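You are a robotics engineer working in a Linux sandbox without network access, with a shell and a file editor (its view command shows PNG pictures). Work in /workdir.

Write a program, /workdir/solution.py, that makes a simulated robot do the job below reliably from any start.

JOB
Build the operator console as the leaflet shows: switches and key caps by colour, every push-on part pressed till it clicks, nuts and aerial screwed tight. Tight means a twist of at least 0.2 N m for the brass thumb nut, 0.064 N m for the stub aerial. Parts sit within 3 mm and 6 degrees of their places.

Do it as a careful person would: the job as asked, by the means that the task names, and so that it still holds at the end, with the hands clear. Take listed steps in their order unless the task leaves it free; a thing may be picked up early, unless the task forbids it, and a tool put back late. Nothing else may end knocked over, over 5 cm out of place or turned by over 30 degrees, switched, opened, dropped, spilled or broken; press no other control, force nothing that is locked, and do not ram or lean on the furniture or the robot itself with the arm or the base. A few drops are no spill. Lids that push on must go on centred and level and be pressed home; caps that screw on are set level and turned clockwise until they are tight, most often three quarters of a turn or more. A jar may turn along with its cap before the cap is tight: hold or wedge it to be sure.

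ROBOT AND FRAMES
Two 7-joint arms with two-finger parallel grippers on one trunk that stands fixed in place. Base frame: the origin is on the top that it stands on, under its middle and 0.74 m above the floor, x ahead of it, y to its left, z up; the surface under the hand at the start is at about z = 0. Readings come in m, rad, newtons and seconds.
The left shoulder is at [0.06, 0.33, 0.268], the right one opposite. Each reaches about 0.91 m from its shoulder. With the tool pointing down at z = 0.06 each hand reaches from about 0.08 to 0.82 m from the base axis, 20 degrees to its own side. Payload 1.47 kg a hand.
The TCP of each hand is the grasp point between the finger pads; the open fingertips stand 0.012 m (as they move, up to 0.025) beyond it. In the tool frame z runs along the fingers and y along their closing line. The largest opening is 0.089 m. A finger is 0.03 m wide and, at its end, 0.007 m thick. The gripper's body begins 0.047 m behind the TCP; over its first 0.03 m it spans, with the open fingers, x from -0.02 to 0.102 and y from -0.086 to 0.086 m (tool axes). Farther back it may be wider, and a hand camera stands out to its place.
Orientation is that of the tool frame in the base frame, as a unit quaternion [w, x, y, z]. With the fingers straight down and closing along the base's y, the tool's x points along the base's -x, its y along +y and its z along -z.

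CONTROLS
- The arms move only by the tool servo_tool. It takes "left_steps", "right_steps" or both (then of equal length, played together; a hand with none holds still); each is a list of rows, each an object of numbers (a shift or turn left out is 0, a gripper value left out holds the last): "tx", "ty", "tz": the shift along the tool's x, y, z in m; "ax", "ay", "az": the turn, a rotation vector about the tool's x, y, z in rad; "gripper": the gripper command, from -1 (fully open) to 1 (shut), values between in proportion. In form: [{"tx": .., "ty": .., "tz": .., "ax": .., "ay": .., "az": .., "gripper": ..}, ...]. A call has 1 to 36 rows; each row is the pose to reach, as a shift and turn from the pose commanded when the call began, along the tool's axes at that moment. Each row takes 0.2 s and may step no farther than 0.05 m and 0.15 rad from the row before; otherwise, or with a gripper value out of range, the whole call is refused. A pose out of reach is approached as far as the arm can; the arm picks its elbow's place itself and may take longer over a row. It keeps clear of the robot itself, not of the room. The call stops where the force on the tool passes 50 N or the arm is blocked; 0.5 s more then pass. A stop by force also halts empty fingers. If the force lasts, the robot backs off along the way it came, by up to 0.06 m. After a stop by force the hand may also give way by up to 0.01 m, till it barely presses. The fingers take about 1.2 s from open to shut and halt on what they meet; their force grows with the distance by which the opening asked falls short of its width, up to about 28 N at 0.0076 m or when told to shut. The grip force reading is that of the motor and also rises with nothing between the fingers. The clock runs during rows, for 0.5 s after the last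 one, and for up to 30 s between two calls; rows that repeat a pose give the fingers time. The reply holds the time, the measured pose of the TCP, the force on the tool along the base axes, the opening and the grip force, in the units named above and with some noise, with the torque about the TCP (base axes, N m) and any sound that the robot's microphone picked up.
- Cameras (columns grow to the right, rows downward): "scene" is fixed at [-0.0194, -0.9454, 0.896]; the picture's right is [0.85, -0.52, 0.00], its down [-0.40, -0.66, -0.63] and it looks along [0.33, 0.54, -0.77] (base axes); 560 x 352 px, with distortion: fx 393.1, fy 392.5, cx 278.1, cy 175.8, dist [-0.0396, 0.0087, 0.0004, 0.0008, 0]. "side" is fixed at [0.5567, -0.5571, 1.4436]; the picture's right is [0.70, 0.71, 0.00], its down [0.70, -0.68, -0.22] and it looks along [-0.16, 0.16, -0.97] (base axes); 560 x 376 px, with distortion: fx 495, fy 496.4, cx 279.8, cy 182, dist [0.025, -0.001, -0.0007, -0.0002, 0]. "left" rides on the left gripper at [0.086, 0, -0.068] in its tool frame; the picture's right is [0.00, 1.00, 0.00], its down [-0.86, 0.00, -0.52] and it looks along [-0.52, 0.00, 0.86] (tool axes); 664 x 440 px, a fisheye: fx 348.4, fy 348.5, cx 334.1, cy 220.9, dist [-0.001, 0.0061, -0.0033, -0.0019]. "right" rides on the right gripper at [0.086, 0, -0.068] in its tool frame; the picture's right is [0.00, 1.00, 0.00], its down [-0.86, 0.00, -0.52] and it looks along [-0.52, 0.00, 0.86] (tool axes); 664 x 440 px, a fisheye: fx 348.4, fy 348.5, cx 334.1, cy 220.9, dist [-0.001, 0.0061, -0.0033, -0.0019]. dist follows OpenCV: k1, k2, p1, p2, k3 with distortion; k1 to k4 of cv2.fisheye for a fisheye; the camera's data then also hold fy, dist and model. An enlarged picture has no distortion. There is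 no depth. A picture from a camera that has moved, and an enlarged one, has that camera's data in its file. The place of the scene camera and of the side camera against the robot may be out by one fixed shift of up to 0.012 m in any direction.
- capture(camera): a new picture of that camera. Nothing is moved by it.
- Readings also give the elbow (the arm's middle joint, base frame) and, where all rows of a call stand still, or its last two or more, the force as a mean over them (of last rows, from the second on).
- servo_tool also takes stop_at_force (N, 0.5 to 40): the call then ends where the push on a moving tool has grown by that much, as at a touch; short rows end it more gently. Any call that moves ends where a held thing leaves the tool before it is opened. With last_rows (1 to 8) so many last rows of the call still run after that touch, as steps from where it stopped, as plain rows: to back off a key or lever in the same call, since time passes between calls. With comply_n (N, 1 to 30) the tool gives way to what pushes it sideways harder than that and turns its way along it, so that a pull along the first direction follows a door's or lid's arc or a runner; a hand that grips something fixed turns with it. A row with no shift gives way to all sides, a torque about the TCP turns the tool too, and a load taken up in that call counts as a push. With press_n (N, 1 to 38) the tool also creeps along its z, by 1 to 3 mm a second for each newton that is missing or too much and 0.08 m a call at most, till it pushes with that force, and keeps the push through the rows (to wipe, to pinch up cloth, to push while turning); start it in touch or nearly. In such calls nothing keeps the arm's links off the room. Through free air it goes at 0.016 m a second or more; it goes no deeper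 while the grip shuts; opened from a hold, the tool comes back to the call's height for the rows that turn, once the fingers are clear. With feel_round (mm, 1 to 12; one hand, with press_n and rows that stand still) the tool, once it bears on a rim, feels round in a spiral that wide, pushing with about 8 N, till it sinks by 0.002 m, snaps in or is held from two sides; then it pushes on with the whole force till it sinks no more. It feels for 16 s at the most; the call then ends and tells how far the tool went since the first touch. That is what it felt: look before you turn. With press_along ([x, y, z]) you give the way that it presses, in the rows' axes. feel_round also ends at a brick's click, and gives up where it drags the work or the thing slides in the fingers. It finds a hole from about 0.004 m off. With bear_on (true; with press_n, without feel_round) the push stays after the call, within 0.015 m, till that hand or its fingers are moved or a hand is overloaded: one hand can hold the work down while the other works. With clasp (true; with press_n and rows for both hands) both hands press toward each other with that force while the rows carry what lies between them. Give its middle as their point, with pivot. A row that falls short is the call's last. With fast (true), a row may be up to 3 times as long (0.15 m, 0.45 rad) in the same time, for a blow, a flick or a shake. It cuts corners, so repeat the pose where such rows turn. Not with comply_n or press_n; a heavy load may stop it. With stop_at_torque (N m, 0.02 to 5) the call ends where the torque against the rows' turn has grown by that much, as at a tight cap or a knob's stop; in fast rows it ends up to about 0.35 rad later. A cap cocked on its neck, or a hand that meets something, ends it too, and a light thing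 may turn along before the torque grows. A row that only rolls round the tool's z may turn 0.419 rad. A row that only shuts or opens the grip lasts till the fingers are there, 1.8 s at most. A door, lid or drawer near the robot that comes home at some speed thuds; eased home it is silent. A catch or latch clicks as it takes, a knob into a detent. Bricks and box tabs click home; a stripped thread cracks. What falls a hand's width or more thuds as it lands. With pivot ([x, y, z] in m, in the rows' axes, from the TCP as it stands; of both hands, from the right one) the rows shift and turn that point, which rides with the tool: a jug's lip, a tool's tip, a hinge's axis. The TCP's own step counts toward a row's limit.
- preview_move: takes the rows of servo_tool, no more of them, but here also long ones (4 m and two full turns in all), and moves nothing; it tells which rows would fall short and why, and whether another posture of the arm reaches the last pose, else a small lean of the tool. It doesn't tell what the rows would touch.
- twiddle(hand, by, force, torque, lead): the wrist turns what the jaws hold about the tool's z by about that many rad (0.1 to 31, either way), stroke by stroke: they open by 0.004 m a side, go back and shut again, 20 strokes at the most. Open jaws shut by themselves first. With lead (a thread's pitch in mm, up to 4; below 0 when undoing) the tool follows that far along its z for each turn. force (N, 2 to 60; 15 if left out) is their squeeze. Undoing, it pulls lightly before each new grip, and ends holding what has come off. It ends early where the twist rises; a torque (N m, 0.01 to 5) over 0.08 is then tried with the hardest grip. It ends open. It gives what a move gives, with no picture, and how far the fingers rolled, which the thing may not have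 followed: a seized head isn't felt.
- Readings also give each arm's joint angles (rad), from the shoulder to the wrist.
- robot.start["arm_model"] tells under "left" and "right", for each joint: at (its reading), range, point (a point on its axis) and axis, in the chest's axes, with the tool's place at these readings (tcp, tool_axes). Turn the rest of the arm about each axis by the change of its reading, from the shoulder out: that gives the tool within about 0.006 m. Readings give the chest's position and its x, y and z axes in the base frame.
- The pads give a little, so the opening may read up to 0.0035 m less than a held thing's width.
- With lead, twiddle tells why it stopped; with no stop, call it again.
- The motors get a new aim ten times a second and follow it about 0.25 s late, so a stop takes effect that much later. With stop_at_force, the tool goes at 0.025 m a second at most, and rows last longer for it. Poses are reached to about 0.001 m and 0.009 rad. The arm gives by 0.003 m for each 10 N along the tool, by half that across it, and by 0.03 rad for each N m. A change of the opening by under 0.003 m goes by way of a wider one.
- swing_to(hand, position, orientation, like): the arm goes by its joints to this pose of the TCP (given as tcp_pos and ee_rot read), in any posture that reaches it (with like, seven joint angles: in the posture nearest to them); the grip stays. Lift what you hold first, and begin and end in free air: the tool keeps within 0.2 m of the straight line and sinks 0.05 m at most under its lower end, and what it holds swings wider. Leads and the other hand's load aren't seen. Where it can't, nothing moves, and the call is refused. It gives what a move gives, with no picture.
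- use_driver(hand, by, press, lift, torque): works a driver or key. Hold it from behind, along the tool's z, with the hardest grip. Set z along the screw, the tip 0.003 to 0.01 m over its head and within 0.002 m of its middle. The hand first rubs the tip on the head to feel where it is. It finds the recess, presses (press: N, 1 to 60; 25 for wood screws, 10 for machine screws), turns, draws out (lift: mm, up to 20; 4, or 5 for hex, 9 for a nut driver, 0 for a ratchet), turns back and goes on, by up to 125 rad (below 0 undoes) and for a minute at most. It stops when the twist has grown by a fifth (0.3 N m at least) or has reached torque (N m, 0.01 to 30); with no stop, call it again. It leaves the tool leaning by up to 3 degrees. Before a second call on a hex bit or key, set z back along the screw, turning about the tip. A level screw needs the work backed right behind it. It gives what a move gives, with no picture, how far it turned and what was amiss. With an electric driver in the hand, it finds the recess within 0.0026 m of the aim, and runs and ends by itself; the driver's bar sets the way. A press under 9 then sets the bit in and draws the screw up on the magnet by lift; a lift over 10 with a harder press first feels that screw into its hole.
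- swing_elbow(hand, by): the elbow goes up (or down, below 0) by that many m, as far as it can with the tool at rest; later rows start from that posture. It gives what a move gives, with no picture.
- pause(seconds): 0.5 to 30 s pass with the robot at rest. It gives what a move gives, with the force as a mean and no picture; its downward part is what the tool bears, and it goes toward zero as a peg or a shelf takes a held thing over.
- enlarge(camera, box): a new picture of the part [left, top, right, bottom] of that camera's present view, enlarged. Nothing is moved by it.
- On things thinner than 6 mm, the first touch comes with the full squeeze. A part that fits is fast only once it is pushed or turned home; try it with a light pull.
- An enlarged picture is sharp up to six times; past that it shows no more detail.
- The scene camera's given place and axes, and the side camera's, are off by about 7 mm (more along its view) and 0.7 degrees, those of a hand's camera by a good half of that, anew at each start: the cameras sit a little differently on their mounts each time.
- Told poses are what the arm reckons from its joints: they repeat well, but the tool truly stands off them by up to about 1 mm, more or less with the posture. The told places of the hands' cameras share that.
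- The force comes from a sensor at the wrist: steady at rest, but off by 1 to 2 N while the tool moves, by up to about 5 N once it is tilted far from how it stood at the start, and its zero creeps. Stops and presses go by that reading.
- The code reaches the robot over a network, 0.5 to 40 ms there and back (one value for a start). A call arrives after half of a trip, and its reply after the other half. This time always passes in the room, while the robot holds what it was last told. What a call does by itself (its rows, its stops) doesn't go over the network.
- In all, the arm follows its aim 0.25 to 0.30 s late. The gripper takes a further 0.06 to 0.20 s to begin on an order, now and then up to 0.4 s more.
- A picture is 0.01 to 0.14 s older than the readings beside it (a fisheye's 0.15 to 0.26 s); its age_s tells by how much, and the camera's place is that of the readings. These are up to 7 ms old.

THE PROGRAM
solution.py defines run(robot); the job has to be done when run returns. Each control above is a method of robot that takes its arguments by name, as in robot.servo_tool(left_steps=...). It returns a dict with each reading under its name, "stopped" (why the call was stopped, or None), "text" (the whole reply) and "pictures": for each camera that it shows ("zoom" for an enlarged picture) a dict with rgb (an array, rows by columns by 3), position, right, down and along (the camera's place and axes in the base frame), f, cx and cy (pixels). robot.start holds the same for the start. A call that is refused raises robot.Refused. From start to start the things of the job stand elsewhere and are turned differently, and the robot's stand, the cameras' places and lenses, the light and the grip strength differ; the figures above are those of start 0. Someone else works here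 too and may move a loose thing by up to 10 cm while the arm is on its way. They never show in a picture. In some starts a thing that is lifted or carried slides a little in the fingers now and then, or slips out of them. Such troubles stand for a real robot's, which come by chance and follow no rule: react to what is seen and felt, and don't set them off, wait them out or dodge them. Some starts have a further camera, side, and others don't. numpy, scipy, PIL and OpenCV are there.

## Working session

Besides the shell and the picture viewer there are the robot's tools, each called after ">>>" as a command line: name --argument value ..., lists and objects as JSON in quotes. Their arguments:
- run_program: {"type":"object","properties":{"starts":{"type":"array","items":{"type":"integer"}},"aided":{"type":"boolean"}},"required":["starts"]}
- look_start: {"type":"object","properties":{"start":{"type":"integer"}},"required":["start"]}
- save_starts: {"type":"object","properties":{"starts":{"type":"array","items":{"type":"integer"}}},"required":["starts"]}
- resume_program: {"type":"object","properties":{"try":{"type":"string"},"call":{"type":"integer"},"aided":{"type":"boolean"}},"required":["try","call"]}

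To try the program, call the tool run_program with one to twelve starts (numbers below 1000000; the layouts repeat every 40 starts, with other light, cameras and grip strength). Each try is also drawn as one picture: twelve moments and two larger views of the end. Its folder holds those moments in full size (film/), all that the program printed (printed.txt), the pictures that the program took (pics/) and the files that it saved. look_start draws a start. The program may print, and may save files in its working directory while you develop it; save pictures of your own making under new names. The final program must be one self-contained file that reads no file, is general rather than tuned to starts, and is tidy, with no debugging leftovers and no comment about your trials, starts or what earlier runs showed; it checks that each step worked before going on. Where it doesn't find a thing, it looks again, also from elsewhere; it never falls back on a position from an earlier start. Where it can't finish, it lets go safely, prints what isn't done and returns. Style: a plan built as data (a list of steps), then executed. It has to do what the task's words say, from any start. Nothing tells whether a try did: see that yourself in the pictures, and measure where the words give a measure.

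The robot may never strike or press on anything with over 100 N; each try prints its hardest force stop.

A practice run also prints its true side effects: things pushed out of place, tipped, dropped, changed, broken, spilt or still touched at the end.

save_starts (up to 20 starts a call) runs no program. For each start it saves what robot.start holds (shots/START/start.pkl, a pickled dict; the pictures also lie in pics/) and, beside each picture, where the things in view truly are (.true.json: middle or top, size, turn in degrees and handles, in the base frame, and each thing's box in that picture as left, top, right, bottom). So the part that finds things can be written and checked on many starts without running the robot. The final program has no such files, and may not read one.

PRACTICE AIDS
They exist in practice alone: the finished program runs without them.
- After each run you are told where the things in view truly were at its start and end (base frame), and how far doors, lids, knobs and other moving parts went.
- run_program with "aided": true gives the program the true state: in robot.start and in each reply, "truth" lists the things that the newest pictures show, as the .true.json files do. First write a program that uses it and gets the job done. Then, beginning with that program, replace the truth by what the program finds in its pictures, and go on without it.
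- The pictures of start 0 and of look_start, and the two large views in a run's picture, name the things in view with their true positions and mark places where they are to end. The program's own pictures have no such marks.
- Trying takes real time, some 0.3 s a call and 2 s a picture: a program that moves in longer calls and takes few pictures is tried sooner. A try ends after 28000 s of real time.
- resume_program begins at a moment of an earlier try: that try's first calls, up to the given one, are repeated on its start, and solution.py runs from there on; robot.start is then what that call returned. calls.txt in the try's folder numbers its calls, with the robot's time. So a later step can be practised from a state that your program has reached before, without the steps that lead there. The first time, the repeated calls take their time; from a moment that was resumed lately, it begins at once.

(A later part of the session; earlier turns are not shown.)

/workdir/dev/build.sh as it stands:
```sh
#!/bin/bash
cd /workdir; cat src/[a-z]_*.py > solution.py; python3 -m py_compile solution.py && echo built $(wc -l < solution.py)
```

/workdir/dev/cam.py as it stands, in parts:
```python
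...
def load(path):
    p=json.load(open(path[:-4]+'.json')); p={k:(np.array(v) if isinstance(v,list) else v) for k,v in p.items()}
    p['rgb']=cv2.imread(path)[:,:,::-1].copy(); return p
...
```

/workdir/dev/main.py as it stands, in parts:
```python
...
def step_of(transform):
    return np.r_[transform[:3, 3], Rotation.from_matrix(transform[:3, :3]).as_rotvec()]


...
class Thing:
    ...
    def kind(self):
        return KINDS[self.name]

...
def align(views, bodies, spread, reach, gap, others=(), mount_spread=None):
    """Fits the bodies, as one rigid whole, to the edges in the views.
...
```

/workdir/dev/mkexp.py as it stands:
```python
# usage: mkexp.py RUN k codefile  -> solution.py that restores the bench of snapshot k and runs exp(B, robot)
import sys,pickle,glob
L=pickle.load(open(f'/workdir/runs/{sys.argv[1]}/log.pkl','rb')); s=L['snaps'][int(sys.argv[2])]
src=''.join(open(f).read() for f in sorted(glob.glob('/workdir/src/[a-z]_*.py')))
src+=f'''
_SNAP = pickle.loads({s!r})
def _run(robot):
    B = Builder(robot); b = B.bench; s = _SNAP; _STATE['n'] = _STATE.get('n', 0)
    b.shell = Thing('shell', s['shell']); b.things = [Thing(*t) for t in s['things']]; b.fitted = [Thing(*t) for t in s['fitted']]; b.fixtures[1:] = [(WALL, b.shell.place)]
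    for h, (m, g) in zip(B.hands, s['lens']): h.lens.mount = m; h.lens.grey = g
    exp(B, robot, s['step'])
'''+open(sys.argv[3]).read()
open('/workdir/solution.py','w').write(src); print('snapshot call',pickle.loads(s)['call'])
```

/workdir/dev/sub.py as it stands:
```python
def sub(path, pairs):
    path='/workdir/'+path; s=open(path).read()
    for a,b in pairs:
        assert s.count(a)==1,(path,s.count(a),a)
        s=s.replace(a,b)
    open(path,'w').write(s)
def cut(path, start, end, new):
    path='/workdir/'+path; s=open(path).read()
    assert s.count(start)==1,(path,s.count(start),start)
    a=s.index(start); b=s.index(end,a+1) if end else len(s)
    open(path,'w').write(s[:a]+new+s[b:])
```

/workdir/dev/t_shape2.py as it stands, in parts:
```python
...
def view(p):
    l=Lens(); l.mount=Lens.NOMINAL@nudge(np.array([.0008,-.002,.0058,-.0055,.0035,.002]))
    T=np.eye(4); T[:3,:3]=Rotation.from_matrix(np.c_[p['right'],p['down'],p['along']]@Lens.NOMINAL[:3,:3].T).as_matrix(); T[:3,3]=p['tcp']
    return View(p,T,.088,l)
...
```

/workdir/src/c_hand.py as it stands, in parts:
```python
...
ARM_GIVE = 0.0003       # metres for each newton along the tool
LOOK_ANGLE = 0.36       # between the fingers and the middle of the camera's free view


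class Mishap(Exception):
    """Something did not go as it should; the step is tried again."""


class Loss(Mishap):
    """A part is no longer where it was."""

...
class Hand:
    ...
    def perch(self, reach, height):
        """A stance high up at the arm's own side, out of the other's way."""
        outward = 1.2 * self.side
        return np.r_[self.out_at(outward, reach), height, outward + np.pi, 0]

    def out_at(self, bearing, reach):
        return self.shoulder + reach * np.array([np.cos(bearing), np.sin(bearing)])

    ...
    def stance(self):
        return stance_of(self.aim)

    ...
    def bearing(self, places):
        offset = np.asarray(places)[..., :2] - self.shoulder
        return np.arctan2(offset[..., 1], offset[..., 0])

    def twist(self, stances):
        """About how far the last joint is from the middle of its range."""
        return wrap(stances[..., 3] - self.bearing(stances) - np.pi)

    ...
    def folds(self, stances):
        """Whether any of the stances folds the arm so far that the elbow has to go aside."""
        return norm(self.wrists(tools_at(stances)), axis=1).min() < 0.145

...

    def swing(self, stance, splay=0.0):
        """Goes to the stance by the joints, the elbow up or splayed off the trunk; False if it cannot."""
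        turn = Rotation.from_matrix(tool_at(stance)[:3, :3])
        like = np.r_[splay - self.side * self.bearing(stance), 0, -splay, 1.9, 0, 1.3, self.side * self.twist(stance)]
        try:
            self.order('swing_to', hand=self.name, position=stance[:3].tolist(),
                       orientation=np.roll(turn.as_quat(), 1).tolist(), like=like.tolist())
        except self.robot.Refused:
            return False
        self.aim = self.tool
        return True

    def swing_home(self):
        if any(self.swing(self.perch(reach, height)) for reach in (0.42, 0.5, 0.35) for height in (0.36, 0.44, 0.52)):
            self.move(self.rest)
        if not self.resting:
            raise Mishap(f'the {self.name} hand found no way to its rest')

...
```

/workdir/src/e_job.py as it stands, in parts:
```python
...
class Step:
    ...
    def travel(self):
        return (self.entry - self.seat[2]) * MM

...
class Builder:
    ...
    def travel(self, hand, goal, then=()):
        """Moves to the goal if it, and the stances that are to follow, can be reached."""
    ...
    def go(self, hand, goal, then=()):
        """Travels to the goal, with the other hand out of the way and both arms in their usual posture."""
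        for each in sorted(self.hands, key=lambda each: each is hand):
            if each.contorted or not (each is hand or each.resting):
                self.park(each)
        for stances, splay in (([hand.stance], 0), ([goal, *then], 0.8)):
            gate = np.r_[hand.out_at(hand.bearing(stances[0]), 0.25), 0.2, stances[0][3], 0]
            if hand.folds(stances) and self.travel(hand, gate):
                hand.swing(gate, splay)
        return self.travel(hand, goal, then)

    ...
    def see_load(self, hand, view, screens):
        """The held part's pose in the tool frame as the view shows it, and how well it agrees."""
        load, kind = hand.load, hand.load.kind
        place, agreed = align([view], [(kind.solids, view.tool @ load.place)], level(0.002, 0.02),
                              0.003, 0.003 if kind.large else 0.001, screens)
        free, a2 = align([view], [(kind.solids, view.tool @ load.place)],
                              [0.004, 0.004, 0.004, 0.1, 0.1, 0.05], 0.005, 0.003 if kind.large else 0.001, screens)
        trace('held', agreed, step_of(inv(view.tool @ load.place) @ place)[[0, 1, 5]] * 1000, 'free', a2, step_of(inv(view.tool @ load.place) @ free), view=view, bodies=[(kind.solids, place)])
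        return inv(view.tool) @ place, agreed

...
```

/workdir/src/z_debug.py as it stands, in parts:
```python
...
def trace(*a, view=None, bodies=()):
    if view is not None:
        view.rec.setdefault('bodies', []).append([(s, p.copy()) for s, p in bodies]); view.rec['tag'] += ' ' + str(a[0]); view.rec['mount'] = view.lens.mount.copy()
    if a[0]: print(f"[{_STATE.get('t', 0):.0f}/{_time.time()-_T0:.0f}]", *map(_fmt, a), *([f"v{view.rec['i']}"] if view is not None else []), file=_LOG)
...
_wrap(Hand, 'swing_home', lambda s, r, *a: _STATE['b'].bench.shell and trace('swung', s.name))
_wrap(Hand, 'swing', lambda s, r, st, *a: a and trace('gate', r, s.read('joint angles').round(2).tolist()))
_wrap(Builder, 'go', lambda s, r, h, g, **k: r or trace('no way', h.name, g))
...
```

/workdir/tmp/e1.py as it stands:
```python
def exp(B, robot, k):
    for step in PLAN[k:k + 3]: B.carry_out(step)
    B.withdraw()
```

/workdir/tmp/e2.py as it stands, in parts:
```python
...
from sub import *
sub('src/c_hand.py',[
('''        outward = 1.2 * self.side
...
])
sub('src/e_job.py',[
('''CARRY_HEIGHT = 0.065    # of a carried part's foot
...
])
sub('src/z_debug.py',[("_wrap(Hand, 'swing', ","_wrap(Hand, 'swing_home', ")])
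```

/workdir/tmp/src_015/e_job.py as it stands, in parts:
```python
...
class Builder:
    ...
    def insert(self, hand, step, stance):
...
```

```bash
cd /workdir; python3 - <<'E'
import sys; sys.path.insert(0,'dev')
from sub import *
sub('src/c_hand.py',[
("""    def swing(self, stance, splay=0.0):
        \"\"\"Goes to the stance by the joints, the elbow up or splayed off the trunk; False if it cannot.\"\"\"
""","""    def swing(self, stance, posture):
        \"\"\"Goes to the stance by the joints, into the posture; returns False if it cannot.\"\"\"
"""),
("np.r_[splay - self.side * self.bearing(stance), 0, -splay, 1.9, 0, 1.3, self.side * self.twist(stance)]","posture + self.side * np.r_[-self.bearing(stance), np.zeros(5), self.twist(stance)]"),
("""        if any(self.swing(self.perch(reach, height)) for reach in (0.42, 0.5, 0.35) for height in (0.36, 0.44, 0.52)):
""","""        perches = (self.perch(reach, height) for reach in (0.42, 0.5, 0.35) for height in (0.36, 0.44, 0.52))
        if any(self.swing(perch, AT_REST) for perch in perches):
"""),
("""    def out_at(self""","""    def gate(self, stance):
        \"\"\"A stance in free air, by way of which the arm folds to one close to its base.\"\"\"
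        return np.r_[self.out_at(self.bearing(stance), 0.25), 0.2, stance[3], 0]

    def out_at(self"""),
("""free view


class Mishap""","""free view

# Joint angles of an arm that points straight ahead: on its perch, and in two ways at its gate.
AT_REST = (0, 0, 0, 1.9, 0, 1.3, 0)
ELBOW_UP = (0, -0.8, 0, 2.77, 0, 1.16, 0)
ELBOW_OUT = (0.68, -0.92, -0.6, 2.75, -0.46, 1.27, 0.45)


class Mishap"""),
])
sub('src/e_job.py',[
("""        for stances, splay in (([hand.stance], 0), ([goal, *then], 0.8)):
            gate = np.r_[hand.out_at(hand.bearing(stances[0]), 0.25), 0.2, stances[0][3], 0]
            if hand.folds(stances) and self.travel(hand, gate):
                hand.swing(gate, splay)
""","""        for stances, posture in (([hand.stance], ELBOW_UP), ([goal, *then], ELBOW_OUT)):
            if hand.folds(stances) and self.travel(hand, hand.gate(stances[0])):
                hand.swing(hand.gate(stances[0]), posture)
"""),
])
sub('src/z_debug.py',[("lambda s, r, st, *a: a and trace('gate'","lambda s, r, st, a: a is AT_REST or trace('gate'")])
E
python3 dev/mkexp.py 028_start85 7 tmp/e1.py
```

```text
snapshot call 349
```

>>> resume_program --try "028_start85" --call 349

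```text
start 85: the program ran to its end; ended at 586 s after 141 calls; force stops 0; side effects: none; picture: runs/030_start85/film.png
truly, at the start (base frame, m): battery pack middle [0.46, -0.032, 0.01], turned 88.0 degrees; circuit board middle [0.09, -0.538, 0.009], turned 112.0 degrees; face plate middle [0.234, 0.019, 0.009], turned -170.0 degrees; rumble motor middle [0.397, 0.174, 0.011], turned 61.0 degrees; brass thumb nut middle [0.632, -0.048, 0.008], turned 180.0 degrees; rumble motor middle [0.553, -0.031, 0.011], turned -177.0 degrees; brass thumb nut middle [0.521, 0.051, 0.008], turned -92.0 degrees; joystick module middle [0.412, 0.054, 0.018], turned 138.0 degrees; joystick grip middle [0.5, -0.606, 0.019], turned 72.0 degrees; encoder module middle [0.292, -0.733, 0.017], turned -5.0 degrees; speed knob middle [0.354, -0.7, 0.008], turned 33.0 degrees; green key switch middle [0.189, -0.471, 0.016], turned 99.0 degrees; green key cap middle [0.312, -0.511, 0.007], turned -86.0 degrees; yellow key switch middle [0.365, -0.454, 0.016], turned -127.0 degrees; yellow key cap middle [0.296, -0.691, 0.007], turned -176.0 degrees; blue key switch middle [0.227, -0.522, 0.016], turned 96.0 degrees
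truly, at the end (base frame, m): battery pack middle [0.333, -0.265, 0.018], turned 90.0 degrees; circuit board middle [0.259, -0.264, 0.019], turned -90.0 degrees; face plate middle [0.234, 0.019, 0.009], turned -170.0 degrees; rumble motor middle [0.332, -0.333, 0.019], turned -29.0 degrees; brass thumb nut middle [0.632, -0.048, 0.008], turned 180.0 degrees; rumble motor middle [0.332, -0.197, 0.019], turned -177.0 degrees; brass thumb nut middle [0.521, 0.051, 0.008], turned -92.0 degrees; joystick module middle [0.263, -0.192, 0.031], turned 90.0 degrees; joystick grip middle [0.5, -0.606, 0.019], turned 72.0 degrees; encoder module middle [0.283, -0.332, 0.03], turned 89.0 degrees; speed knob middle [0.354, -0.7, 0.008], turned 33.0 degrees; green key switch middle [0.241, -0.238, 0.029], turned 180.0 degrees; green key cap middle [0.312, -0.511, 0.007], turned -86.0 degrees; yellow key switch middle [0.241, -0.268, 0.029], turned 180.0 degrees; yellow key cap middle [0.296, -0.691, 0.007], turned -176.0 degrees; blue key switch middle [0.241, -0.298, 0.029], turned 90.0 degrees
```

```bash
cd /workdir; grep -vE "\] (whole|deck|guide|held|measured|after|elbow) " runs/030_start85/log.txt | cut -c1-150
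```

```text
[0/3] ===== blue switch call 2
[444/9] gate True [-0.01, -0.79, 0.02, 2.77, 0.01, 1.16, 1.57]
[459/23] picked right w 0.0151 gf 27.70 [0.23, -0.52, 0.1, 1.67, -0.0] q [-0.5, -0.6, -0.4, 2.9, -0.4, 0.8, 0.9]
[463/28] gate True [0.77, -0.9, -0.52, 2.75, -0.42, 1.26, 2.14]
[471/39] folded [0.78, -1.07, -1.05, 3.16, -1.06, 1.06, 2.38]
[471/39] over 5.40 [0.3, -0.7] F [0, 0, 0]
[473/42] touch -0.10 [-0.2, -0.1] F [0, 0, 0] ['heard: snap']
[478/49] ===== yellow switch call 41
[484/54] gate True [0.15, -0.79, 0.02, 2.77, 0.02, 1.16, 1.73]
[496/71] picked right w 0.0149 gf 28.20 [0.36, -0.45, 0.1, 2.49, 0.0] q [0.2, -0.3, -0.6, 2.7, -0.3, 0.7, 0.5]
[500/76] gate True [0.92, -0.9, -0.51, 2.75, -0.42, 1.25, 2.28]
[509/87] folded [0.84, -0.91, -0.9, 3.16, -0.91, 0.89, 2.42]
[509/87] over 6.70 [0.1, -0.9] F [0, 0, 0]
[511/92] touch -0.10 [0.5, 0.4] F [0, 1, 1] ['heard: snap']
[516/100] ===== green switch call 77
[522/106] gate True [0.39, -0.79, -0.06, 2.77, -0.04, 1.17, 1.93]
[527/110] gate True [-0.16, -0.94, -0.57, 2.74, -0.48, 1.29, 1.02]
[534/119] gate True [-0.82, -0.79, -0.01, 2.77, -0.01, 1.16, 0.57]
[539/125] gate True [-0.18, -0.93, -0.56, 2.74, -0.46, 1.28, -0.55]
[552/140] picked right w 0.0149 gf 28.10 [0.19, -0.47, 0.1, -2.97, -0.0] q [-0.1, -1.3, -1.0, 3.1, -0.9, 1.4, -0.3]
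[556/146] gate True [-0.8, -0.79, -0.04, 2.77, -0.02, 1.17, -0.99]
[562/155] gate True [1.1, -0.92, -0.54, 2.74, -0.44, 1.27, -0.68]
[567/162] folded [0.93, -0.74, -0.74, 3.14, -0.75, 0.74, -0.65]
[567/162] over 5.80 [0.2, 0.0] F [0, 0, 0]
[569/165] touch -0.40 [0.7, 0.1] F [0, 0, 1] ['heard: snap']
[585/183] swung right
[586/184] end
```

```bash
cd /workdir; python3 - <<'E'
import sys; sys.path.insert(0,'dev')
from sub import *
cut('src/e_job.py',"        free, a2 = align([view]","        return inv(view.tool) @ place, agreed","""        trace('held', agreed, step_of(inv(view.tool @ load.place) @ place)[[0, 1, 5]] * 1000, view=view, bodies=[(kind.solids, place)])
""")
E
cat > dev/final.sh <<'E'
#!/bin/bash
# clean build: no z_debug, no trace/say lines
cd /workdir; cat src/[a-y]_*.py | grep -vE '^\s*(trace|say)\(' | sed -e :a -e '/^\n*$/{$d;N;ba' -e '}' > ${1:-solution.py}; python3 -m py_compile ${1:-solution.py} && echo clean $(wc -l < ${1:-solution.py}); awk 'length>120{print FILENAME": "FNR": "length}' ${1:-solution.py}
E
chmod +x dev/final.sh; dev/final.sh tmp/clean.py; python3 -m pyflakes tmp/clean.py 2>&1 | head; dev/build.sh; cd dev;  OMP_NUM_THREADS=1 timeout 400 python3 mock.py 024_start112 2>&1 | tail -2
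```

```text
clean 1830
tmp/clean.py: 1398: 122
tmp/clean.py: 1435: 127
tmp/clean.py: 1473: 123
tmp/clean.py: 1637: 125
tmp/clean.py: 1767: 124
python3.13: No module named pyflakes
built 1924
The console is built.
sim time 1185.3000000000195 done 20
```

>>> run_program --starts '[125,84,88,92,93,95,99,102,103,104,105,106]'

```text
start 125: the program ran to its end; ended at 1513 s after 864 calls; force stops 0; side effects: none; picture: runs/031_start125/film.png
truly, at the start (base frame, m): battery pack middle [0.46, -0.032, 0.01], turned 88.0 degrees; circuit board middle [0.089, -0.538, 0.009], turned 112.0 degrees; face plate middle [0.234, 0.019, 0.009], turned -170.0 degrees; rumble motor middle [0.397, 0.174, 0.011], turned 61.0 degrees; brass thumb nut middle [0.632, -0.048, 0.008], turned 180.0 degrees; rumble motor middle [0.553, -0.031, 0.011], turned -177.0 degrees; brass thumb nut middle [0.521, 0.051, 0.008], turned -92.0 degrees; joystick module middle [0.412, 0.054, 0.018], turned 138.0 degrees; joystick grip middle [0.5, -0.607, 0.019], turned 72.0 degrees; encoder module middle [0.292, -0.734, 0.017], turned -5.0 degrees; speed knob middle [0.354, -0.7, 0.008], turned 33.0 degrees; green key switch middle [0.189, -0.471, 0.016], turned 99.0 degrees; green key cap middle [0.312, -0.512, 0.007], turned -86.0 degrees; yellow key switch middle [0.365, -0.454, 0.016], turned -127.0 degrees; yellow key cap middle [0.296, -0.691, 0.007], turned -176.0 degrees; blue key switch middle [0.227, -0.522, 0.016], turned 96.0 degrees
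truly, at the end (base frame, m): battery pack middle [0.332, -0.265, 0.018], turned 90.0 degrees; circuit board middle [0.259, -0.265, 0.019], turned -90.0 degrees; face plate middle [0.285, -0.264, 0.04], turned -90.0 degrees; rumble motor middle [0.332, -0.333, 0.019], turned -29.0 degrees; brass thumb nut middle [0.315, -0.153, 0.042], turned 145.0 degrees; rumble motor middle [0.332, -0.197, 0.019], turned -176.0 degrees; brass thumb nut middle [0.315, -0.377, 0.042], turned -134.0 degrees; joystick module middle [0.263, -0.193, 0.031], turned 90.0 degrees; joystick grip middle [0.263, -0.193, 0.057], turned 147.0 degrees; encoder module middle [0.283, -0.333, 0.03], turned 90.0 degrees; speed knob middle [0.283, -0.333, 0.045], turned 77.0 degrees; green key switch middle [0.241, -0.239, 0.029], turned -90.0 degrees; green key cap middle [0.241, -0.239, 0.044], turned 73.0 degrees; yellow key switch middle [0.241, -0.269, 0.029], turned 0.0 degrees; yellow key cap middle [0.241, -0.269, 0.044], turned -19.0 degrees; blue key switch middle [0.241, -0.299, 0.029], turned 180.0 degrees
green cap: the fingers did not close on the green cap
green cap: the green cap is no longer where it was
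The console is built.

start 84: the program ran to its end; ended at 1442 s after 827 calls; force stops 0; side effects: none; picture: runs/031_start84/film.png
truly, at the start (base frame, m): battery pack middle [0.44, 0.248, 0.01], turned 60.0 degrees; circuit board middle [0.124, -0.549, 0.009], turned -66.0 degrees; face plate middle [0.26, 0.089, 0.009], turned 109.0 degrees; rumble motor middle [0.563, 0.138, 0.011], turned -117.0 degrees; brass thumb nut middle [0.498, 0.022, 0.008], turned 160.0 degrees; rumble motor middle [0.497, -0.174, 0.011], turned 31.0 degrees; brass thumb nut middle [0.452, -0.013, 0.008], turned 98.0 degrees; joystick module middle [0.495, -0.068, 0.018], turned 61.0 degrees; joystick grip middle [0.498, -0.504, 0.019], turned 114.0 degrees; encoder module middle [0.296, -0.451, 0.017], turned -39.0 degrees; speed knob middle [0.287, -0.573, 0.008], turned 13.0 degrees; green key switch middle [0.358, -0.565, 0.016], turned 49.0 degrees; green key cap middle [0.526, -0.322, 0.007], turned -168.0 degrees; yellow key switch middle [0.336, -0.402, 0.016], turned -105.0 degrees; yellow key cap middle [0.541, -0.684, 0.007], turned 83.0 degrees; blue key switch middle [0.367, -0.692, 0.016], turned 25.0 degrees
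truly, at the end (base frame, m): battery pack middle [0.382, -0.215, 0.018], turned 90.0 degrees; circuit board middle [0.31, -0.215, 0.019], turned -90.0 degrees; face plate middle [0.335, -0.215, 0.04], turned -90.0 degrees; rumble motor middle [0.382, -0.283, 0.019], turned -140.0 degrees; brass thumb nut middle [0.365, -0.103, 0.042], turned 146.0 degrees; rumble motor middle [0.382, -0.147, 0.019], turned 76.0 degrees; brass thumb nut middle [0.365, -0.327, 0.042], turned 57.0 degrees; joystick module middle [0.314, -0.143, 0.031], turned 0.0 degrees; joystick grip middle [0.314, -0.143, 0.057], turned 166.0 degrees; encoder module middle [0.334, -0.283, 0.03], turned 0.0 degrees; speed knob middle [0.334, -0.283, 0.045], turned 59.0 degrees; green key switch middle [0.292, -0.189, 0.029], turned -179.0 degrees; green key cap middle [0.292, -0.189, 0.044], turned -34.0 degrees; yellow key switch middle [0.292, -0.219, 0.029], turned 1.0 degrees; yellow key cap middle [0.292, -0.219, 0.044], turned -119.0 degrees; blue key switch middle [0.292, -0.249, 0.029], turned -179.0 degrees
encoder: the fingers did not close on the encoder
encoder: the encoder is no longer where it was
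The console is built.

start 88: the program ran to its end; ended at 1427 s after 841 calls; force stops 0; side effects: none; picture: runs/031_start88/film.png
truly, at the start (base frame, m): battery pack middle [0.397, -0.144, 0.01], turned -20.0 degrees; circuit board middle [0.107, -0.637, 0.009], turned -137.0 degrees; face plate middle [0.159, -0.164, 0.009], turned 172.0 degrees; rumble motor middle [0.352, 0.024, 0.011], turned -5.0 degrees; brass thumb nut middle [0.492, -0.046, 0.008], turned -171.0 degrees; rumble motor middle [0.404, 0.019, 0.011], turned -118.0 degrees; brass thumb nut middle [0.467, -0.105, 0.008], turned -58.0 degrees; joystick module middle [0.45, -0.242, 0.018], turned -44.0 degrees; joystick grip middle [0.485, -0.674, 0.019], turned -81.0 degrees; encoder module middle [0.563, -0.738, 0.017], turned 6.0 degrees; speed knob middle [0.255, -0.644, 0.008], turned -73.0 degrees; green key switch middle [0.511, -0.714, 0.016], turned 33.0 degrees; green key cap middle [0.505, -0.557, 0.007], turned -124.0 degrees; yellow key switch middle [0.288, -0.582, 0.016], turned -75.0 degrees; yellow key cap middle [0.434, -0.839, 0.007], turned 66.0 degrees; blue key switch middle [0.407, -0.8, 0.016], turned -137.0 degrees
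truly, at the end (base frame, m): battery pack middle [0.383, -0.415, 0.018], turned -90.0 degrees; circuit board middle [0.309, -0.415, 0.019], turned -90.0 degrees; face plate middle [0.336, -0.415, 0.04], turned -90.0 degrees; rumble motor middle [0.382, -0.483, 0.019], turned -50.0 degrees; brass thumb nut middle [0.365, -0.303, 0.042], turned 120.0 degrees; rumble motor middle [0.382, -0.347, 0.019], turned -140.0 degrees; brass thumb nut middle [0.365, -0.527, 0.042], turned -152.0 degrees; joystick module middle [0.313, -0.343, 0.031], turned -90.0 degrees; joystick grip middle [0.313, -0.343, 0.057], turned -80.0 degrees; encoder module middle [0.333, -0.483, 0.03], turned 90.0 degrees; speed knob middle [0.333, -0.483, 0.045], turned -58.0 degrees; green key switch middle [0.291, -0.389, 0.029], turned 0.0 degrees; green key cap middle [0.291, -0.389, 0.044], turned -167.0 degrees; yellow key switch middle [0.291, -0.419, 0.029], turned -90.0 degrees; yellow key cap middle [0.291, -0.419, 0.044], turned 21.0 degrees; blue key switch middle [0.291, -0.449, 0.029], turned 180.0 degrees
motor: no good hold on the motor was found
joystick: the fingers did not close on the joystick
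joystick: the joystick is no longer where it was
aerial: the aerial has slid in the fingers
The console is built.

start 92: the program ran to its end; ended at 1616 s after 896 calls; force stops 0; side effects: none; picture: runs/031_start92/film.png
truly, at the start (base frame, m): battery pack middle [0.429, 0.027, 0.01], turned 76.0 degrees; circuit board middle [0.172, -0.546, 0.009], turned -147.0 degrees; face plate middle [0.232, 0.081, 0.009], turned 71.0 degrees; rumble motor middle [0.516, -0.173, 0.011], turned -125.0 degrees; brass thumb nut middle [0.49, 0.119, 0.008], turned 90.0 degrees; rumble motor middle [0.497, -0.292, 0.011], turned 85.0 degrees; brass thumb nut middle [0.677, 0.012, 0.008], turned 48.0 degrees; joystick module middle [0.556, 0.04, 0.018], turned 64.0 degrees; joystick grip middle [0.437, -0.5, 0.019], turned -17.0 degrees; encoder module middle [0.5, -0.523, 0.017], turned -141.0 degrees; speed knob middle [0.478, -0.643, 0.008], turned -140.0 degrees; green key switch middle [0.472, -0.368, 0.016], turned 176.0 degrees; green key cap middle [0.356, -0.503, 0.007], turned -117.0 degrees; yellow key switch middle [0.351, -0.39, 0.016], turned 154.0 degrees; yellow key cap middle [0.454, -0.563, 0.007], turned -127.0 degrees; blue key switch middle [0.348, -0.606, 0.016], turned -125.0 degrees
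truly, at the end (base frame, m): battery pack middle [0.382, -0.214, 0.018], turned 90.0 degrees; circuit board middle [0.309, -0.214, 0.019], turned -90.0 degrees; face plate middle [0.335, -0.214, 0.04], turned -90.0 degrees; rumble motor middle [0.382, -0.146, 0.019], turned 168.0 degrees; brass thumb nut middle [0.364, -0.102, 0.042], turned 78.0 degrees; rumble motor middle [0.382, -0.282, 0.019], turned 40.0 degrees; brass thumb nut middle [0.365, -0.326, 0.042], turned -66.0 degrees; joystick module middle [0.312, -0.142, 0.031], turned 0.0 degrees; joystick grip middle [0.312, -0.142, 0.057], turned 35.0 degrees; encoder module middle [0.333, -0.282, 0.03], turned -180.0 degrees; speed knob middle [0.333, -0.282, 0.045], turned -118.0 degrees; green key switch middle [0.291, -0.188, 0.029], turned -90.0 degrees; green key cap middle [0.291, -0.188, 0.044], turned -4.0 degrees; yellow key switch middle [0.291, -0.218, 0.029], turned -90.0 degrees; yellow key cap middle [0.291, -0.218, 0.044], turned -15.0 degrees; blue key switch middle [0.291, -0.248, 0.029], turned -180.0 degrees
nut: the fingers did not close on the nut
nut: the nut is no longer where it was
aerial: the aerial has slid in the fingers
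The console is built.

start 93: the program ran to its end; ended at 1870 s after 963 calls; force stops 0; side effects: none; picture: runs/031_start93/film.png
truly, at the start (base frame, m): battery pack middle [0.362, 0.222, 0.01], turned 93.0 degrees; circuit board middle [0.193, -0.474, 0.009], turned 69.0 degrees; face plate middle [0.166, 0.11, 0.009], turned 101.0 degrees; rumble motor middle [0.446, -0.018, 0.011], turned 162.0 degrees; brass thumb nut middle [0.576, 0.064, 0.008], turned -161.0 degrees; rumble motor middle [0.392, -0.034, 0.011], turned -105.0 degrees; brass thumb nut middle [0.389, 0.02, 0.008], turned -91.0 degrees; joystick module middle [0.499, -0.073, 0.018], turned -54.0 degrees; joystick grip middle [0.463, -0.661, 0.019], turned -150.0 degrees; encoder module middle [0.515, -0.542, 0.017], turned 156.0 degrees; speed knob middle [0.298, -0.638, 0.008], turned 151.0 degrees; green key switch middle [0.344, -0.477, 0.016], turned -72.0 degrees; green key cap middle [0.516, -0.486, 0.007], turned 133.0 degrees; yellow key switch middle [0.33, -0.416, 0.016], turned 59.0 degrees; yellow key cap middle [0.401, -0.558, 0.007], turned 7.0 degrees; blue key switch middle [0.338, -0.512, 0.016], turned 50.0 degrees
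truly, at the end (base frame, m): battery pack middle [0.362, 0.222, 0.01], turned 93.0 degrees; circuit board middle [0.193, -0.474, 0.009], turned 69.0 degrees; face plate middle [0.166, 0.11, 0.009], turned 101.0 degrees; rumble motor middle [0.373, -0.232, 0.02], turned -21.0 degrees; brass thumb nut middle [0.576, 0.064, 0.008], turned -161.0 degrees; rumble motor middle [0.382, -0.147, 0.019], turned -60.0 degrees; brass thumb nut middle [0.389, 0.02, 0.008], turned -91.0 degrees; joystick module middle [0.499, -0.073, 0.018], turned -54.0 degrees; joystick grip middle [0.463, -0.661, 0.019], turned -150.0 degrees; encoder module middle [0.515, -0.542, 0.017], turned 156.0 degrees; speed knob middle [0.298, -0.638, 0.008], turned 151.0 degrees; green key switch middle [0.344, -0.477, 0.016], turned -72.0 degrees; green key cap middle [0.516, -0.486, 0.007], turned 133.0 degrees; yellow key switch middle [0.33, -0.416, 0.016], turned 59.0 degrees; yellow key cap middle [0.401, -0.558, 0.007], turned 7.0 degrees; blue key switch middle [0.338, -0.512, 0.016], turned 50.0 degrees
motor: the motor is no longer where it was
motor: no good hold on the motor was found
motor: no good hold on the motor was found
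motor: the motor is no longer where it was
motor: no good hold on the motor was found
motor: no good hold on the motor was found
motor: no good hold on the motor was found
motor: the motor is no longer where it was
motor: no good hold on the motor was found
motor: no good hold on the motor was found
motor: no good hold on the motor was found
motor: the fingers did not close on the upturned motor
Stopped: the motor could not be fitted. Not fitted: motor, battery, board, encoder, joystick, red switch, blue switch, yellow switch, green switch, plate, nut, nut, red cap, blue cap, yellow cap, green cap, knob, grip, aerial.

start 95: the program ran to its end; ended at 1664 s after 882 calls; force stops 0; side effects: none; picture: runs/031_start95/film.png
truly, at the start (base frame, m): battery pack middle [0.497, 0.068, 0.01], turned -92.0 degrees; circuit board middle [0.275, -0.595, 0.009], turned -92.0 degrees; face plate middle [0.215, 0.012, 0.009], turned -65.0 degrees; rumble motor middle [0.48, -0.059, 0.011], turned -52.0 degrees; brass thumb nut middle [0.55, 0.003, 0.008], turned 25.0 degrees; rumble motor middle [0.539, -0.043, 0.011], turned 16.0 degrees; brass thumb nut middle [0.528, -0.16, 0.008], turned -21.0 degrees; joystick module middle [0.403, -0.091, 0.018], turned 121.0 degrees; joystick grip middle [0.514, -0.612, 0.019], turned -80.0 degrees; encoder module middle [0.116, -0.533, 0.017], turned 9.0 degrees; speed knob middle [0.466, -0.549, 0.008], turned -66.0 degrees; green key switch middle [0.382, -0.618, 0.016], turned -103.0 degrees; green key cap middle [0.514, -0.538, 0.007], turned 174.0 degrees; yellow key switch middle [0.527, -0.371, 0.016], turned 15.0 degrees; yellow key cap middle [0.36, -0.694, 0.007], turned -106.0 degrees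; blue key switch middle [0.354, -0.746, 0.016], turned 76.0 degrees
truly, at the end (base frame, m): battery pack middle [0.383, -0.314, 0.018], turned -90.0 degrees; circuit board middle [0.31, -0.314, 0.019], turned -90.0 degrees; face plate middle [0.335, -0.314, 0.04], turned -89.0 degrees; rumble motor middle [0.381, -0.246, 0.019], turned -75.0 degrees; brass thumb nut middle [0.365, -0.426, 0.042], turned -65.0 degrees; rumble motor middle [0.382, -0.382, 0.019], turned -50.0 degrees; brass thumb nut middle [0.364, -0.202, 0.042], turned -61.0 degrees; joystick module middle [0.313, -0.242, 0.031], turned 90.0 degrees; joystick grip middle [0.313, -0.242, 0.057], turned -4.0 degrees; speed knob middle [0.334, -0.382, 0.045], turned -66.0 degrees; green key switch middle [0.291, -0.288, 0.029], turned -180.0 degrees; green key cap middle [0.291, -0.288, 0.044], turned -140.0 degrees; yellow key switch middle [0.292, -0.318, 0.029], turned -180.0 degrees; yellow key cap middle [0.292, -0.318, 0.044], turned 55.0 degrees; blue key switch middle [0.292, -0.348, 0.029], turned 91.0 degrees; blue key cap middle [0.292, -0.348, 0.044], turned -155.0 degrees
green switch: the green switch is no longer where it was
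green switch: the green switch has slid in the fingers
plate: the plate has slid in the fingers
The console is built.

start 99: the program ran to its end; ended at 1574 s after 816 calls; force stops 0; side effects: none; picture: runs/031_start99/film.png
truly, at the start (base frame, m): battery pack middle [0.58, 0.026, 0.01], turned 174.0 degrees; circuit board middle [0.211, -0.481, 0.009], turned -27.0 degrees; face plate middle [0.257, 0.019, 0.009], turned 2.0 degrees; rumble motor middle [0.359, 0.177, 0.011], turned 39.0 degrees; brass thumb nut middle [0.415, 0.155, 0.008], turned 9.0 degrees; rumble motor middle [0.521, 0.098, 0.011], turned -34.0 degrees; brass thumb nut middle [0.433, -0.034, 0.008], turned -115.0 degrees; joystick module middle [0.475, -0.3, 0.018], turned -93.0 degrees; joystick grip middle [0.658, -0.547, 0.019], turned -122.0 degrees; encoder module middle [0.346, -0.527, 0.017], turned 5.0 degrees; speed knob middle [0.388, -0.613, 0.008], turned -139.0 degrees; green key switch middle [0.494, -0.389, 0.016], turned -158.0 degrees; green key cap middle [0.462, -0.432, 0.007], turned 113.0 degrees; yellow key switch middle [0.344, -0.436, 0.016], turned -70.0 degrees; yellow key cap middle [0.518, -0.618, 0.007], turned -77.0 degrees; blue key switch middle [0.401, -0.553, 0.016], turned -74.0 degrees
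truly, at the end (base frame, m): battery pack middle [0.382, -0.214, 0.018], turned 90.0 degrees; circuit board middle [0.308, -0.215, 0.019], turned -90.0 degrees; face plate middle [0.334, -0.215, 0.04], turned -90.0 degrees; rumble motor middle [0.381, -0.146, 0.019], turned -28.0 degrees; brass thumb nut middle [0.364, -0.102, 0.042], turned -5.0 degrees; rumble motor middle [0.382, -0.282, 0.019], turned -79.0 degrees; brass thumb nut middle [0.365, -0.326, 0.042], turned -153.0 degrees; joystick module middle [0.313, -0.143, 0.031], turned -90.0 degrees; joystick grip middle [0.313, -0.143, 0.057], turned -46.0 degrees; encoder module middle [0.332, -0.283, 0.03], turned 90.0 degrees; speed knob middle [0.332, -0.283, 0.045], turned -95.0 degrees; green key switch middle [0.291, -0.189, 0.029], turned 0.0 degrees; green key cap middle [0.291, -0.189, 0.044], turned -158.0 degrees; yellow key switch middle [0.29, -0.219, 0.029], turned 0.0 degrees; yellow key cap middle [0.29, -0.219, 0.044], turned 35.0 degrees; blue key switch middle [0.29, -0.249, 0.029], turned 0.0 degrees
The console is built.

start 102: the program ran to its end; ended at 1619 s after 807 calls; force stops 0; side effects: none; picture: runs/031_start102/film.png
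truly, at the start (base frame, m): battery pack middle [0.401, 0.248, 0.01], turned -11.0 degrees; circuit board middle [0.125, -0.526, 0.009], turned 68.0 degrees; face plate middle [0.196, 0.14, 0.009], turned 82.0 degrees; rumble motor middle [0.405, -0.019, 0.011], turned 136.0 degrees; brass thumb nut middle [0.472, -0.02, 0.008], turned -59.0 degrees; rumble motor middle [0.402, 0.167, 0.011], turned 75.0 degrees; brass thumb nut middle [0.48, -0.128, 0.008], turned 10.0 degrees; joystick module middle [0.546, 0.091, 0.018], turned 19.0 degrees; joystick grip middle [0.298, -0.608, 0.019], turned 162.0 degrees; encoder module middle [0.454, -0.393, 0.017], turned -166.0 degrees; speed knob middle [0.415, -0.636, 0.008], turned -74.0 degrees; green key switch middle [0.231, -0.51, 0.016], turned -109.0 degrees; green key cap middle [0.323, -0.418, 0.007], turned -102.0 degrees; yellow key switch middle [0.272, -0.408, 0.016], turned 151.0 degrees; yellow key cap middle [0.351, -0.527, 0.007], turned -49.0 degrees; blue key switch middle [0.274, -0.53, 0.016], turned -36.0 degrees
truly, at the end (base frame, m): battery pack middle [0.382, -0.215, 0.018], turned -90.0 degrees; circuit board middle [0.308, -0.214, 0.019], turned -90.0 degrees; face plate middle [0.334, -0.215, 0.04], turned -91.0 degrees; rumble motor middle [0.381, -0.283, 0.019], turned 113.0 degrees; brass thumb nut middle [0.365, -0.103, 0.042], turned -27.0 degrees; rumble motor middle [0.382, -0.147, 0.019], turned 119.0 degrees; brass thumb nut middle [0.364, -0.327, 0.042], turned -100.0 degrees; joystick module middle [0.312, -0.142, 0.031], turned 0.0 degrees; joystick grip middle [0.312, -0.142, 0.057], turned -145.0 degrees; encoder module middle [0.332, -0.282, 0.03], turned 180.0 degrees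; speed knob middle [0.332, -0.282, 0.045], turned -52.0 degrees; green key switch middle [0.29, -0.188, 0.029], turned -1.0 degrees; green key cap middle [0.29, -0.188, 0.044], turned 11.0 degrees; yellow key switch middle [0.29, -0.218, 0.029], turned -90.0 degrees; yellow key cap middle [0.29, -0.218, 0.044], turned 85.0 degrees; blue key switch middle [0.29, -0.248, 0.029], turned -91.0 degrees
nut: the fingers did not close on the nut
The console is built.

start 103: the program ran to its end; ended at 1454 s after 848 calls; force stops 0; side effects: none; picture: runs/031_start103/film.png
truly, at the start (base frame, m): battery pack middle [0.6, 0.133, 0.01], turned -179.0 degrees; circuit board middle [0.202, -0.536, 0.009], turned 52.0 degrees; face plate middle [0.199, 0.107, 0.009], turned -109.0 degrees; rumble motor middle [0.471, -0.19, 0.011], turned 152.0 degrees; brass thumb nut middle [0.355, 0.025, 0.008], turned 147.0 degrees; rumble motor middle [0.523, 0.135, 0.011], turned 169.0 degrees; brass thumb nut middle [0.633, 0.048, 0.008], turned 173.0 degrees; joystick module middle [0.51, 0.046, 0.018], turned -35.0 degrees; joystick grip middle [0.587, -0.574, 0.019], turned 144.0 degrees; encoder module middle [0.472, -0.378, 0.017], turned -108.0 degrees; speed knob middle [0.613, -0.665, 0.008], turned -51.0 degrees; green key switch middle [0.356, -0.482, 0.016], turned -35.0 degrees; green key cap middle [0.455, -0.439, 0.007], turned -57.0 degrees; yellow key switch middle [0.488, -0.257, 0.016], turned 52.0 degrees; yellow key cap middle [0.495, -0.633, 0.007], turned -59.0 degrees; blue key switch middle [0.452, -0.651, 0.016], turned -168.0 degrees
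truly, at the end (base frame, m): battery pack middle [0.382, -0.216, 0.018], turned -90.0 degrees; circuit board middle [0.308, -0.215, 0.019], turned -91.0 degrees; face plate middle [0.334, -0.215, 0.04], turned -90.0 degrees; rumble motor middle [0.381, -0.283, 0.019], turned 130.0 degrees; brass thumb nut middle [0.364, -0.327, 0.042], turned 84.0 degrees; rumble motor middle [0.382, -0.147, 0.019], turned -147.0 degrees; brass thumb nut middle [0.365, -0.103, 0.042], turned 113.0 degrees; joystick module middle [0.312, -0.143, 0.031], turned -90.0 degrees; joystick grip middle [0.312, -0.143, 0.057], turned -164.0 degrees; encoder module middle [0.331, -0.283, 0.03], turned 179.0 degrees; speed knob middle [0.331, -0.283, 0.045], turned -28.0 degrees; green key switch middle [0.29, -0.189, 0.029], turned 0.0 degrees; green key cap middle [0.29, -0.189, 0.044], turned 77.0 degrees; yellow key switch middle [0.29, -0.219, 0.029], turned 89.0 degrees; yellow key cap middle [0.29, -0.219, 0.044], turned 75.0 degrees; blue key switch middle [0.29, -0.249, 0.029], turned 0.0 degrees
blue switch: the blue switch is no longer where it was
The console is built.

start 104: the program ran to its end; ended at 1511 s after 847 calls; force stops 0; side effects: none; picture: runs/031_start104/film.png
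truly, at the start (base frame, m): battery pack middle [0.501, 0.183, 0.01], turned -31.0 degrees; circuit board middle [0.22, -0.593, 0.009], turned 26.0 degrees; face plate middle [0.192, 0.105, 0.009], turned 0.0 degrees; rumble motor middle [0.427, 0.068, 0.011], turned 152.0 degrees; brass thumb nut middle [0.544, 0.098, 0.008], turned 96.0 degrees; rumble motor middle [0.501, -0.066, 0.011], turned -34.0 degrees; brass thumb nut middle [0.48, 0.074, 0.008], turned -108.0 degrees; joystick module middle [0.162, -0.19, 0.018], turned 77.0 degrees; joystick grip middle [0.509, -0.58, 0.019], turned -64.0 degrees; encoder module middle [0.498, -0.325, 0.017], turned 108.0 degrees; speed knob middle [0.479, -0.656, 0.008], turned -64.0 degrees; green key switch middle [0.421, -0.434, 0.016], turned -177.0 degrees; green key cap middle [0.482, -0.438, 0.007], turned -101.0 degrees; yellow key switch middle [0.318, -0.412, 0.016], turned 137.0 degrees; yellow key cap middle [0.397, -0.585, 0.007], turned -119.0 degrees; blue key switch middle [0.352, -0.623, 0.016], turned 162.0 degrees
truly, at the end (base frame, m): battery pack middle [0.382, -0.214, 0.018], turned -90.0 degrees; circuit board middle [0.309, -0.215, 0.019], turned -90.0 degrees; face plate middle [0.335, -0.215, 0.04], turned -90.0 degrees; rumble motor middle [0.382, -0.282, 0.019], turned 106.0 degrees; brass thumb nut middle [0.365, -0.102, 0.042], turned 39.0 degrees; rumble motor middle [0.382, -0.146, 0.019], turned -19.0 degrees; brass thumb nut middle [0.365, -0.326, 0.042], turned 169.0 degrees; joystick module middle [0.313, -0.143, 0.031], turned 0.0 degrees; joystick grip middle [0.313, -0.143, 0.057], turned -12.0 degrees; encoder module middle [0.333, -0.283, 0.03], turned 91.0 degrees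; speed knob middle [0.333, -0.283, 0.045], turned -18.0 degrees; green key switch middle [0.291, -0.189, 0.029], turned -90.0 degrees; green key cap middle [0.291, -0.189, 0.044], turned 56.0 degrees; yellow key switch middle [0.291, -0.219, 0.029], turned -90.0 degrees; yellow key cap middle [0.291, -0.219, 0.044], turned -29.0 degrees; blue key switch middle [0.291, -0.249, 0.029], turned -90.0 degrees
The console is built.

start 105: the program ran to its end; ended at 1631 s after 995 calls; force stops 0; side effects: none; picture: runs/031_start105/film.png
truly, at the start (base frame, m): battery pack middle [0.4, 0.226, 0.01], turned 132.0 degrees; circuit board middle [0.207, -0.412, 0.009], turned -72.0 degrees; face plate middle [0.212, 0.292, 0.009], turned -86.0 degrees; rumble motor middle [0.452, 0.31, 0.011], turned -123.0 degrees; brass thumb nut middle [0.397, 0.365, 0.008], turned -91.0 degrees; rumble motor middle [0.519, 0.269, 0.011], turned -61.0 degrees; brass thumb nut middle [0.471, 0.238, 0.008], turned 100.0 degrees; joystick module middle [0.505, 0.356, 0.018], turned 47.0 degrees; joystick grip middle [0.504, -0.355, 0.019], turned -175.0 degrees; encoder module middle [0.316, -0.291, 0.017], turned -68.0 degrees; speed knob middle [0.556, -0.373, 0.008], turned 79.0 degrees; green key switch middle [0.306, -0.378, 0.016], turned -168.0 degrees; green key cap middle [0.366, -0.318, 0.007], turned -127.0 degrees; yellow key switch middle [0.398, -0.192, 0.016], turned 61.0 degrees; yellow key cap middle [0.461, -0.401, 0.007], turned 104.0 degrees; blue key switch middle [0.351, -0.423, 0.016], turned -175.0 degrees
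truly, at the end (base frame, m): battery pack middle [0.383, -0.015, 0.018], turned 90.0 degrees; circuit board middle [0.309, -0.015, 0.019], turned -90.0 degrees; face plate middle [0.335, -0.016, 0.04], turned -90.0 degrees; rumble motor middle [0.382, -0.083, 0.019], turned 147.0 degrees; brass thumb nut middle [0.365, 0.097, 0.042], turned 173.0 degrees; rumble motor middle [0.382, 0.053, 0.019], turned -38.0 degrees; brass thumb nut middle [0.365, -0.127, 0.042], turned -22.0 degrees; joystick module middle [0.313, 0.057, 0.031], turned 0.0 degrees; joystick grip middle [0.313, 0.057, 0.057], turned -137.0 degrees; encoder module middle [0.333, -0.083, 0.03], turned 0.0 degrees; speed knob middle [0.333, -0.083, 0.045], turned 132.0 degrees; green key switch middle [0.291, 0.011, 0.029], turned 0.0 degrees; green key cap middle [0.291, 0.011, 0.044], turned -15.0 degrees; yellow key switch middle [0.291, -0.019, 0.029], turned 180.0 degrees; yellow key cap middle [0.291, -0.019, 0.044], turned -166.0 degrees; blue key switch middle [0.291, -0.049, 0.029], turned -90.0 degrees
board: the board has slid in the fingers
encoder: the fingers did not close on the encoder
encoder: the encoder is no longer where it was
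yellow switch: the yellow switch has slid in the fingers
plate: the plate has slid in the fingers
The console is built.

start 106: the program ran to its end; ended at 1683 s after 1074 calls; force stops 0; side effects: none; picture: runs/031_start106/film.png
truly, at the start (base frame, m): battery pack middle [0.48, 0.546, 0.01], turned -68.0 degrees; circuit board middle [0.185, -0.18, 0.009], turned -151.0 degrees; face plate middle [0.241, 0.374, 0.009], turned -83.0 degrees; rumble motor middle [0.49, 0.346, 0.011], turned 131.0 degrees; brass thumb nut middle [0.45, 0.271, 0.008], turned -46.0 degrees; rumble motor middle [0.509, 0.13, 0.011], turned 70.0 degrees; brass thumb nut middle [0.527, 0.221, 0.008], turned -26.0 degrees; joystick module middle [0.545, 0.312, 0.018], turned 67.0 degrees; joystick grip middle [0.452, -0.081, 0.019], turned 71.0 degrees; encoder module middle [0.221, -0.307, 0.017], turned -131.0 degrees; speed knob middle [0.663, -0.193, 0.008], turned -61.0 degrees; green key switch middle [0.484, -0.131, 0.016], turned -57.0 degrees; green key cap middle [0.491, -0.169, 0.007], turned -80.0 degrees; yellow key switch middle [0.492, -0.08, 0.016], turned -105.0 degrees; yellow key cap middle [0.419, -0.263, 0.007], turned -145.0 degrees; blue key switch middle [0.36, -0.18, 0.016], turned -170.0 degrees
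truly, at the end (base frame, m): battery pack middle [0.381, 0.086, 0.018], turned -90.0 degrees; circuit board middle [0.309, 0.085, 0.019], turned -90.0 degrees; face plate middle [0.335, 0.085, 0.04], turned -90.0 degrees; rumble motor middle [0.382, 0.017, 0.019], turned 131.0 degrees; brass thumb nut middle [0.364, 0.197, 0.042], turned -126.0 degrees; rumble motor middle [0.381, 0.153, 0.019], turned 116.0 degrees; brass thumb nut middle [0.365, -0.027, 0.042], turned -100.0 degrees; joystick module middle [0.313, 0.157, 0.031], turned -180.0 degrees; joystick grip middle [0.313, 0.157, 0.057], turned 74.0 degrees; speed knob middle [0.333, 0.017, 0.045], turned -47.0 degrees; green key switch middle [0.291, 0.111, 0.029], turned 180.0 degrees; green key cap middle [0.291, 0.111, 0.044], turned -14.0 degrees; yellow key switch middle [0.291, 0.081, 0.029], turned -180.0 degrees; yellow key cap middle [0.291, 0.081, 0.044], turned -33.0 degrees; blue key switch middle [0.291, 0.051, 0.029], turned -180.0 degrees; blue key cap middle [0.291, 0.051, 0.044], turned -90.0 degrees
board: the board is no longer where it was
encoder: the encoder has slid in the fingers
encoder: the encoder has slid in the fingers
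green switch: the green switch has slid in the fingers
green switch: the green switch has slid in the fingers
green switch: the green switch is no longer where it was
green switch: the green switch has slid in the fingers
nut: the fingers did not close on the nut
nut: the nut is no longer where it was
nut: the nut has slid in the fingers
The console is built.
```

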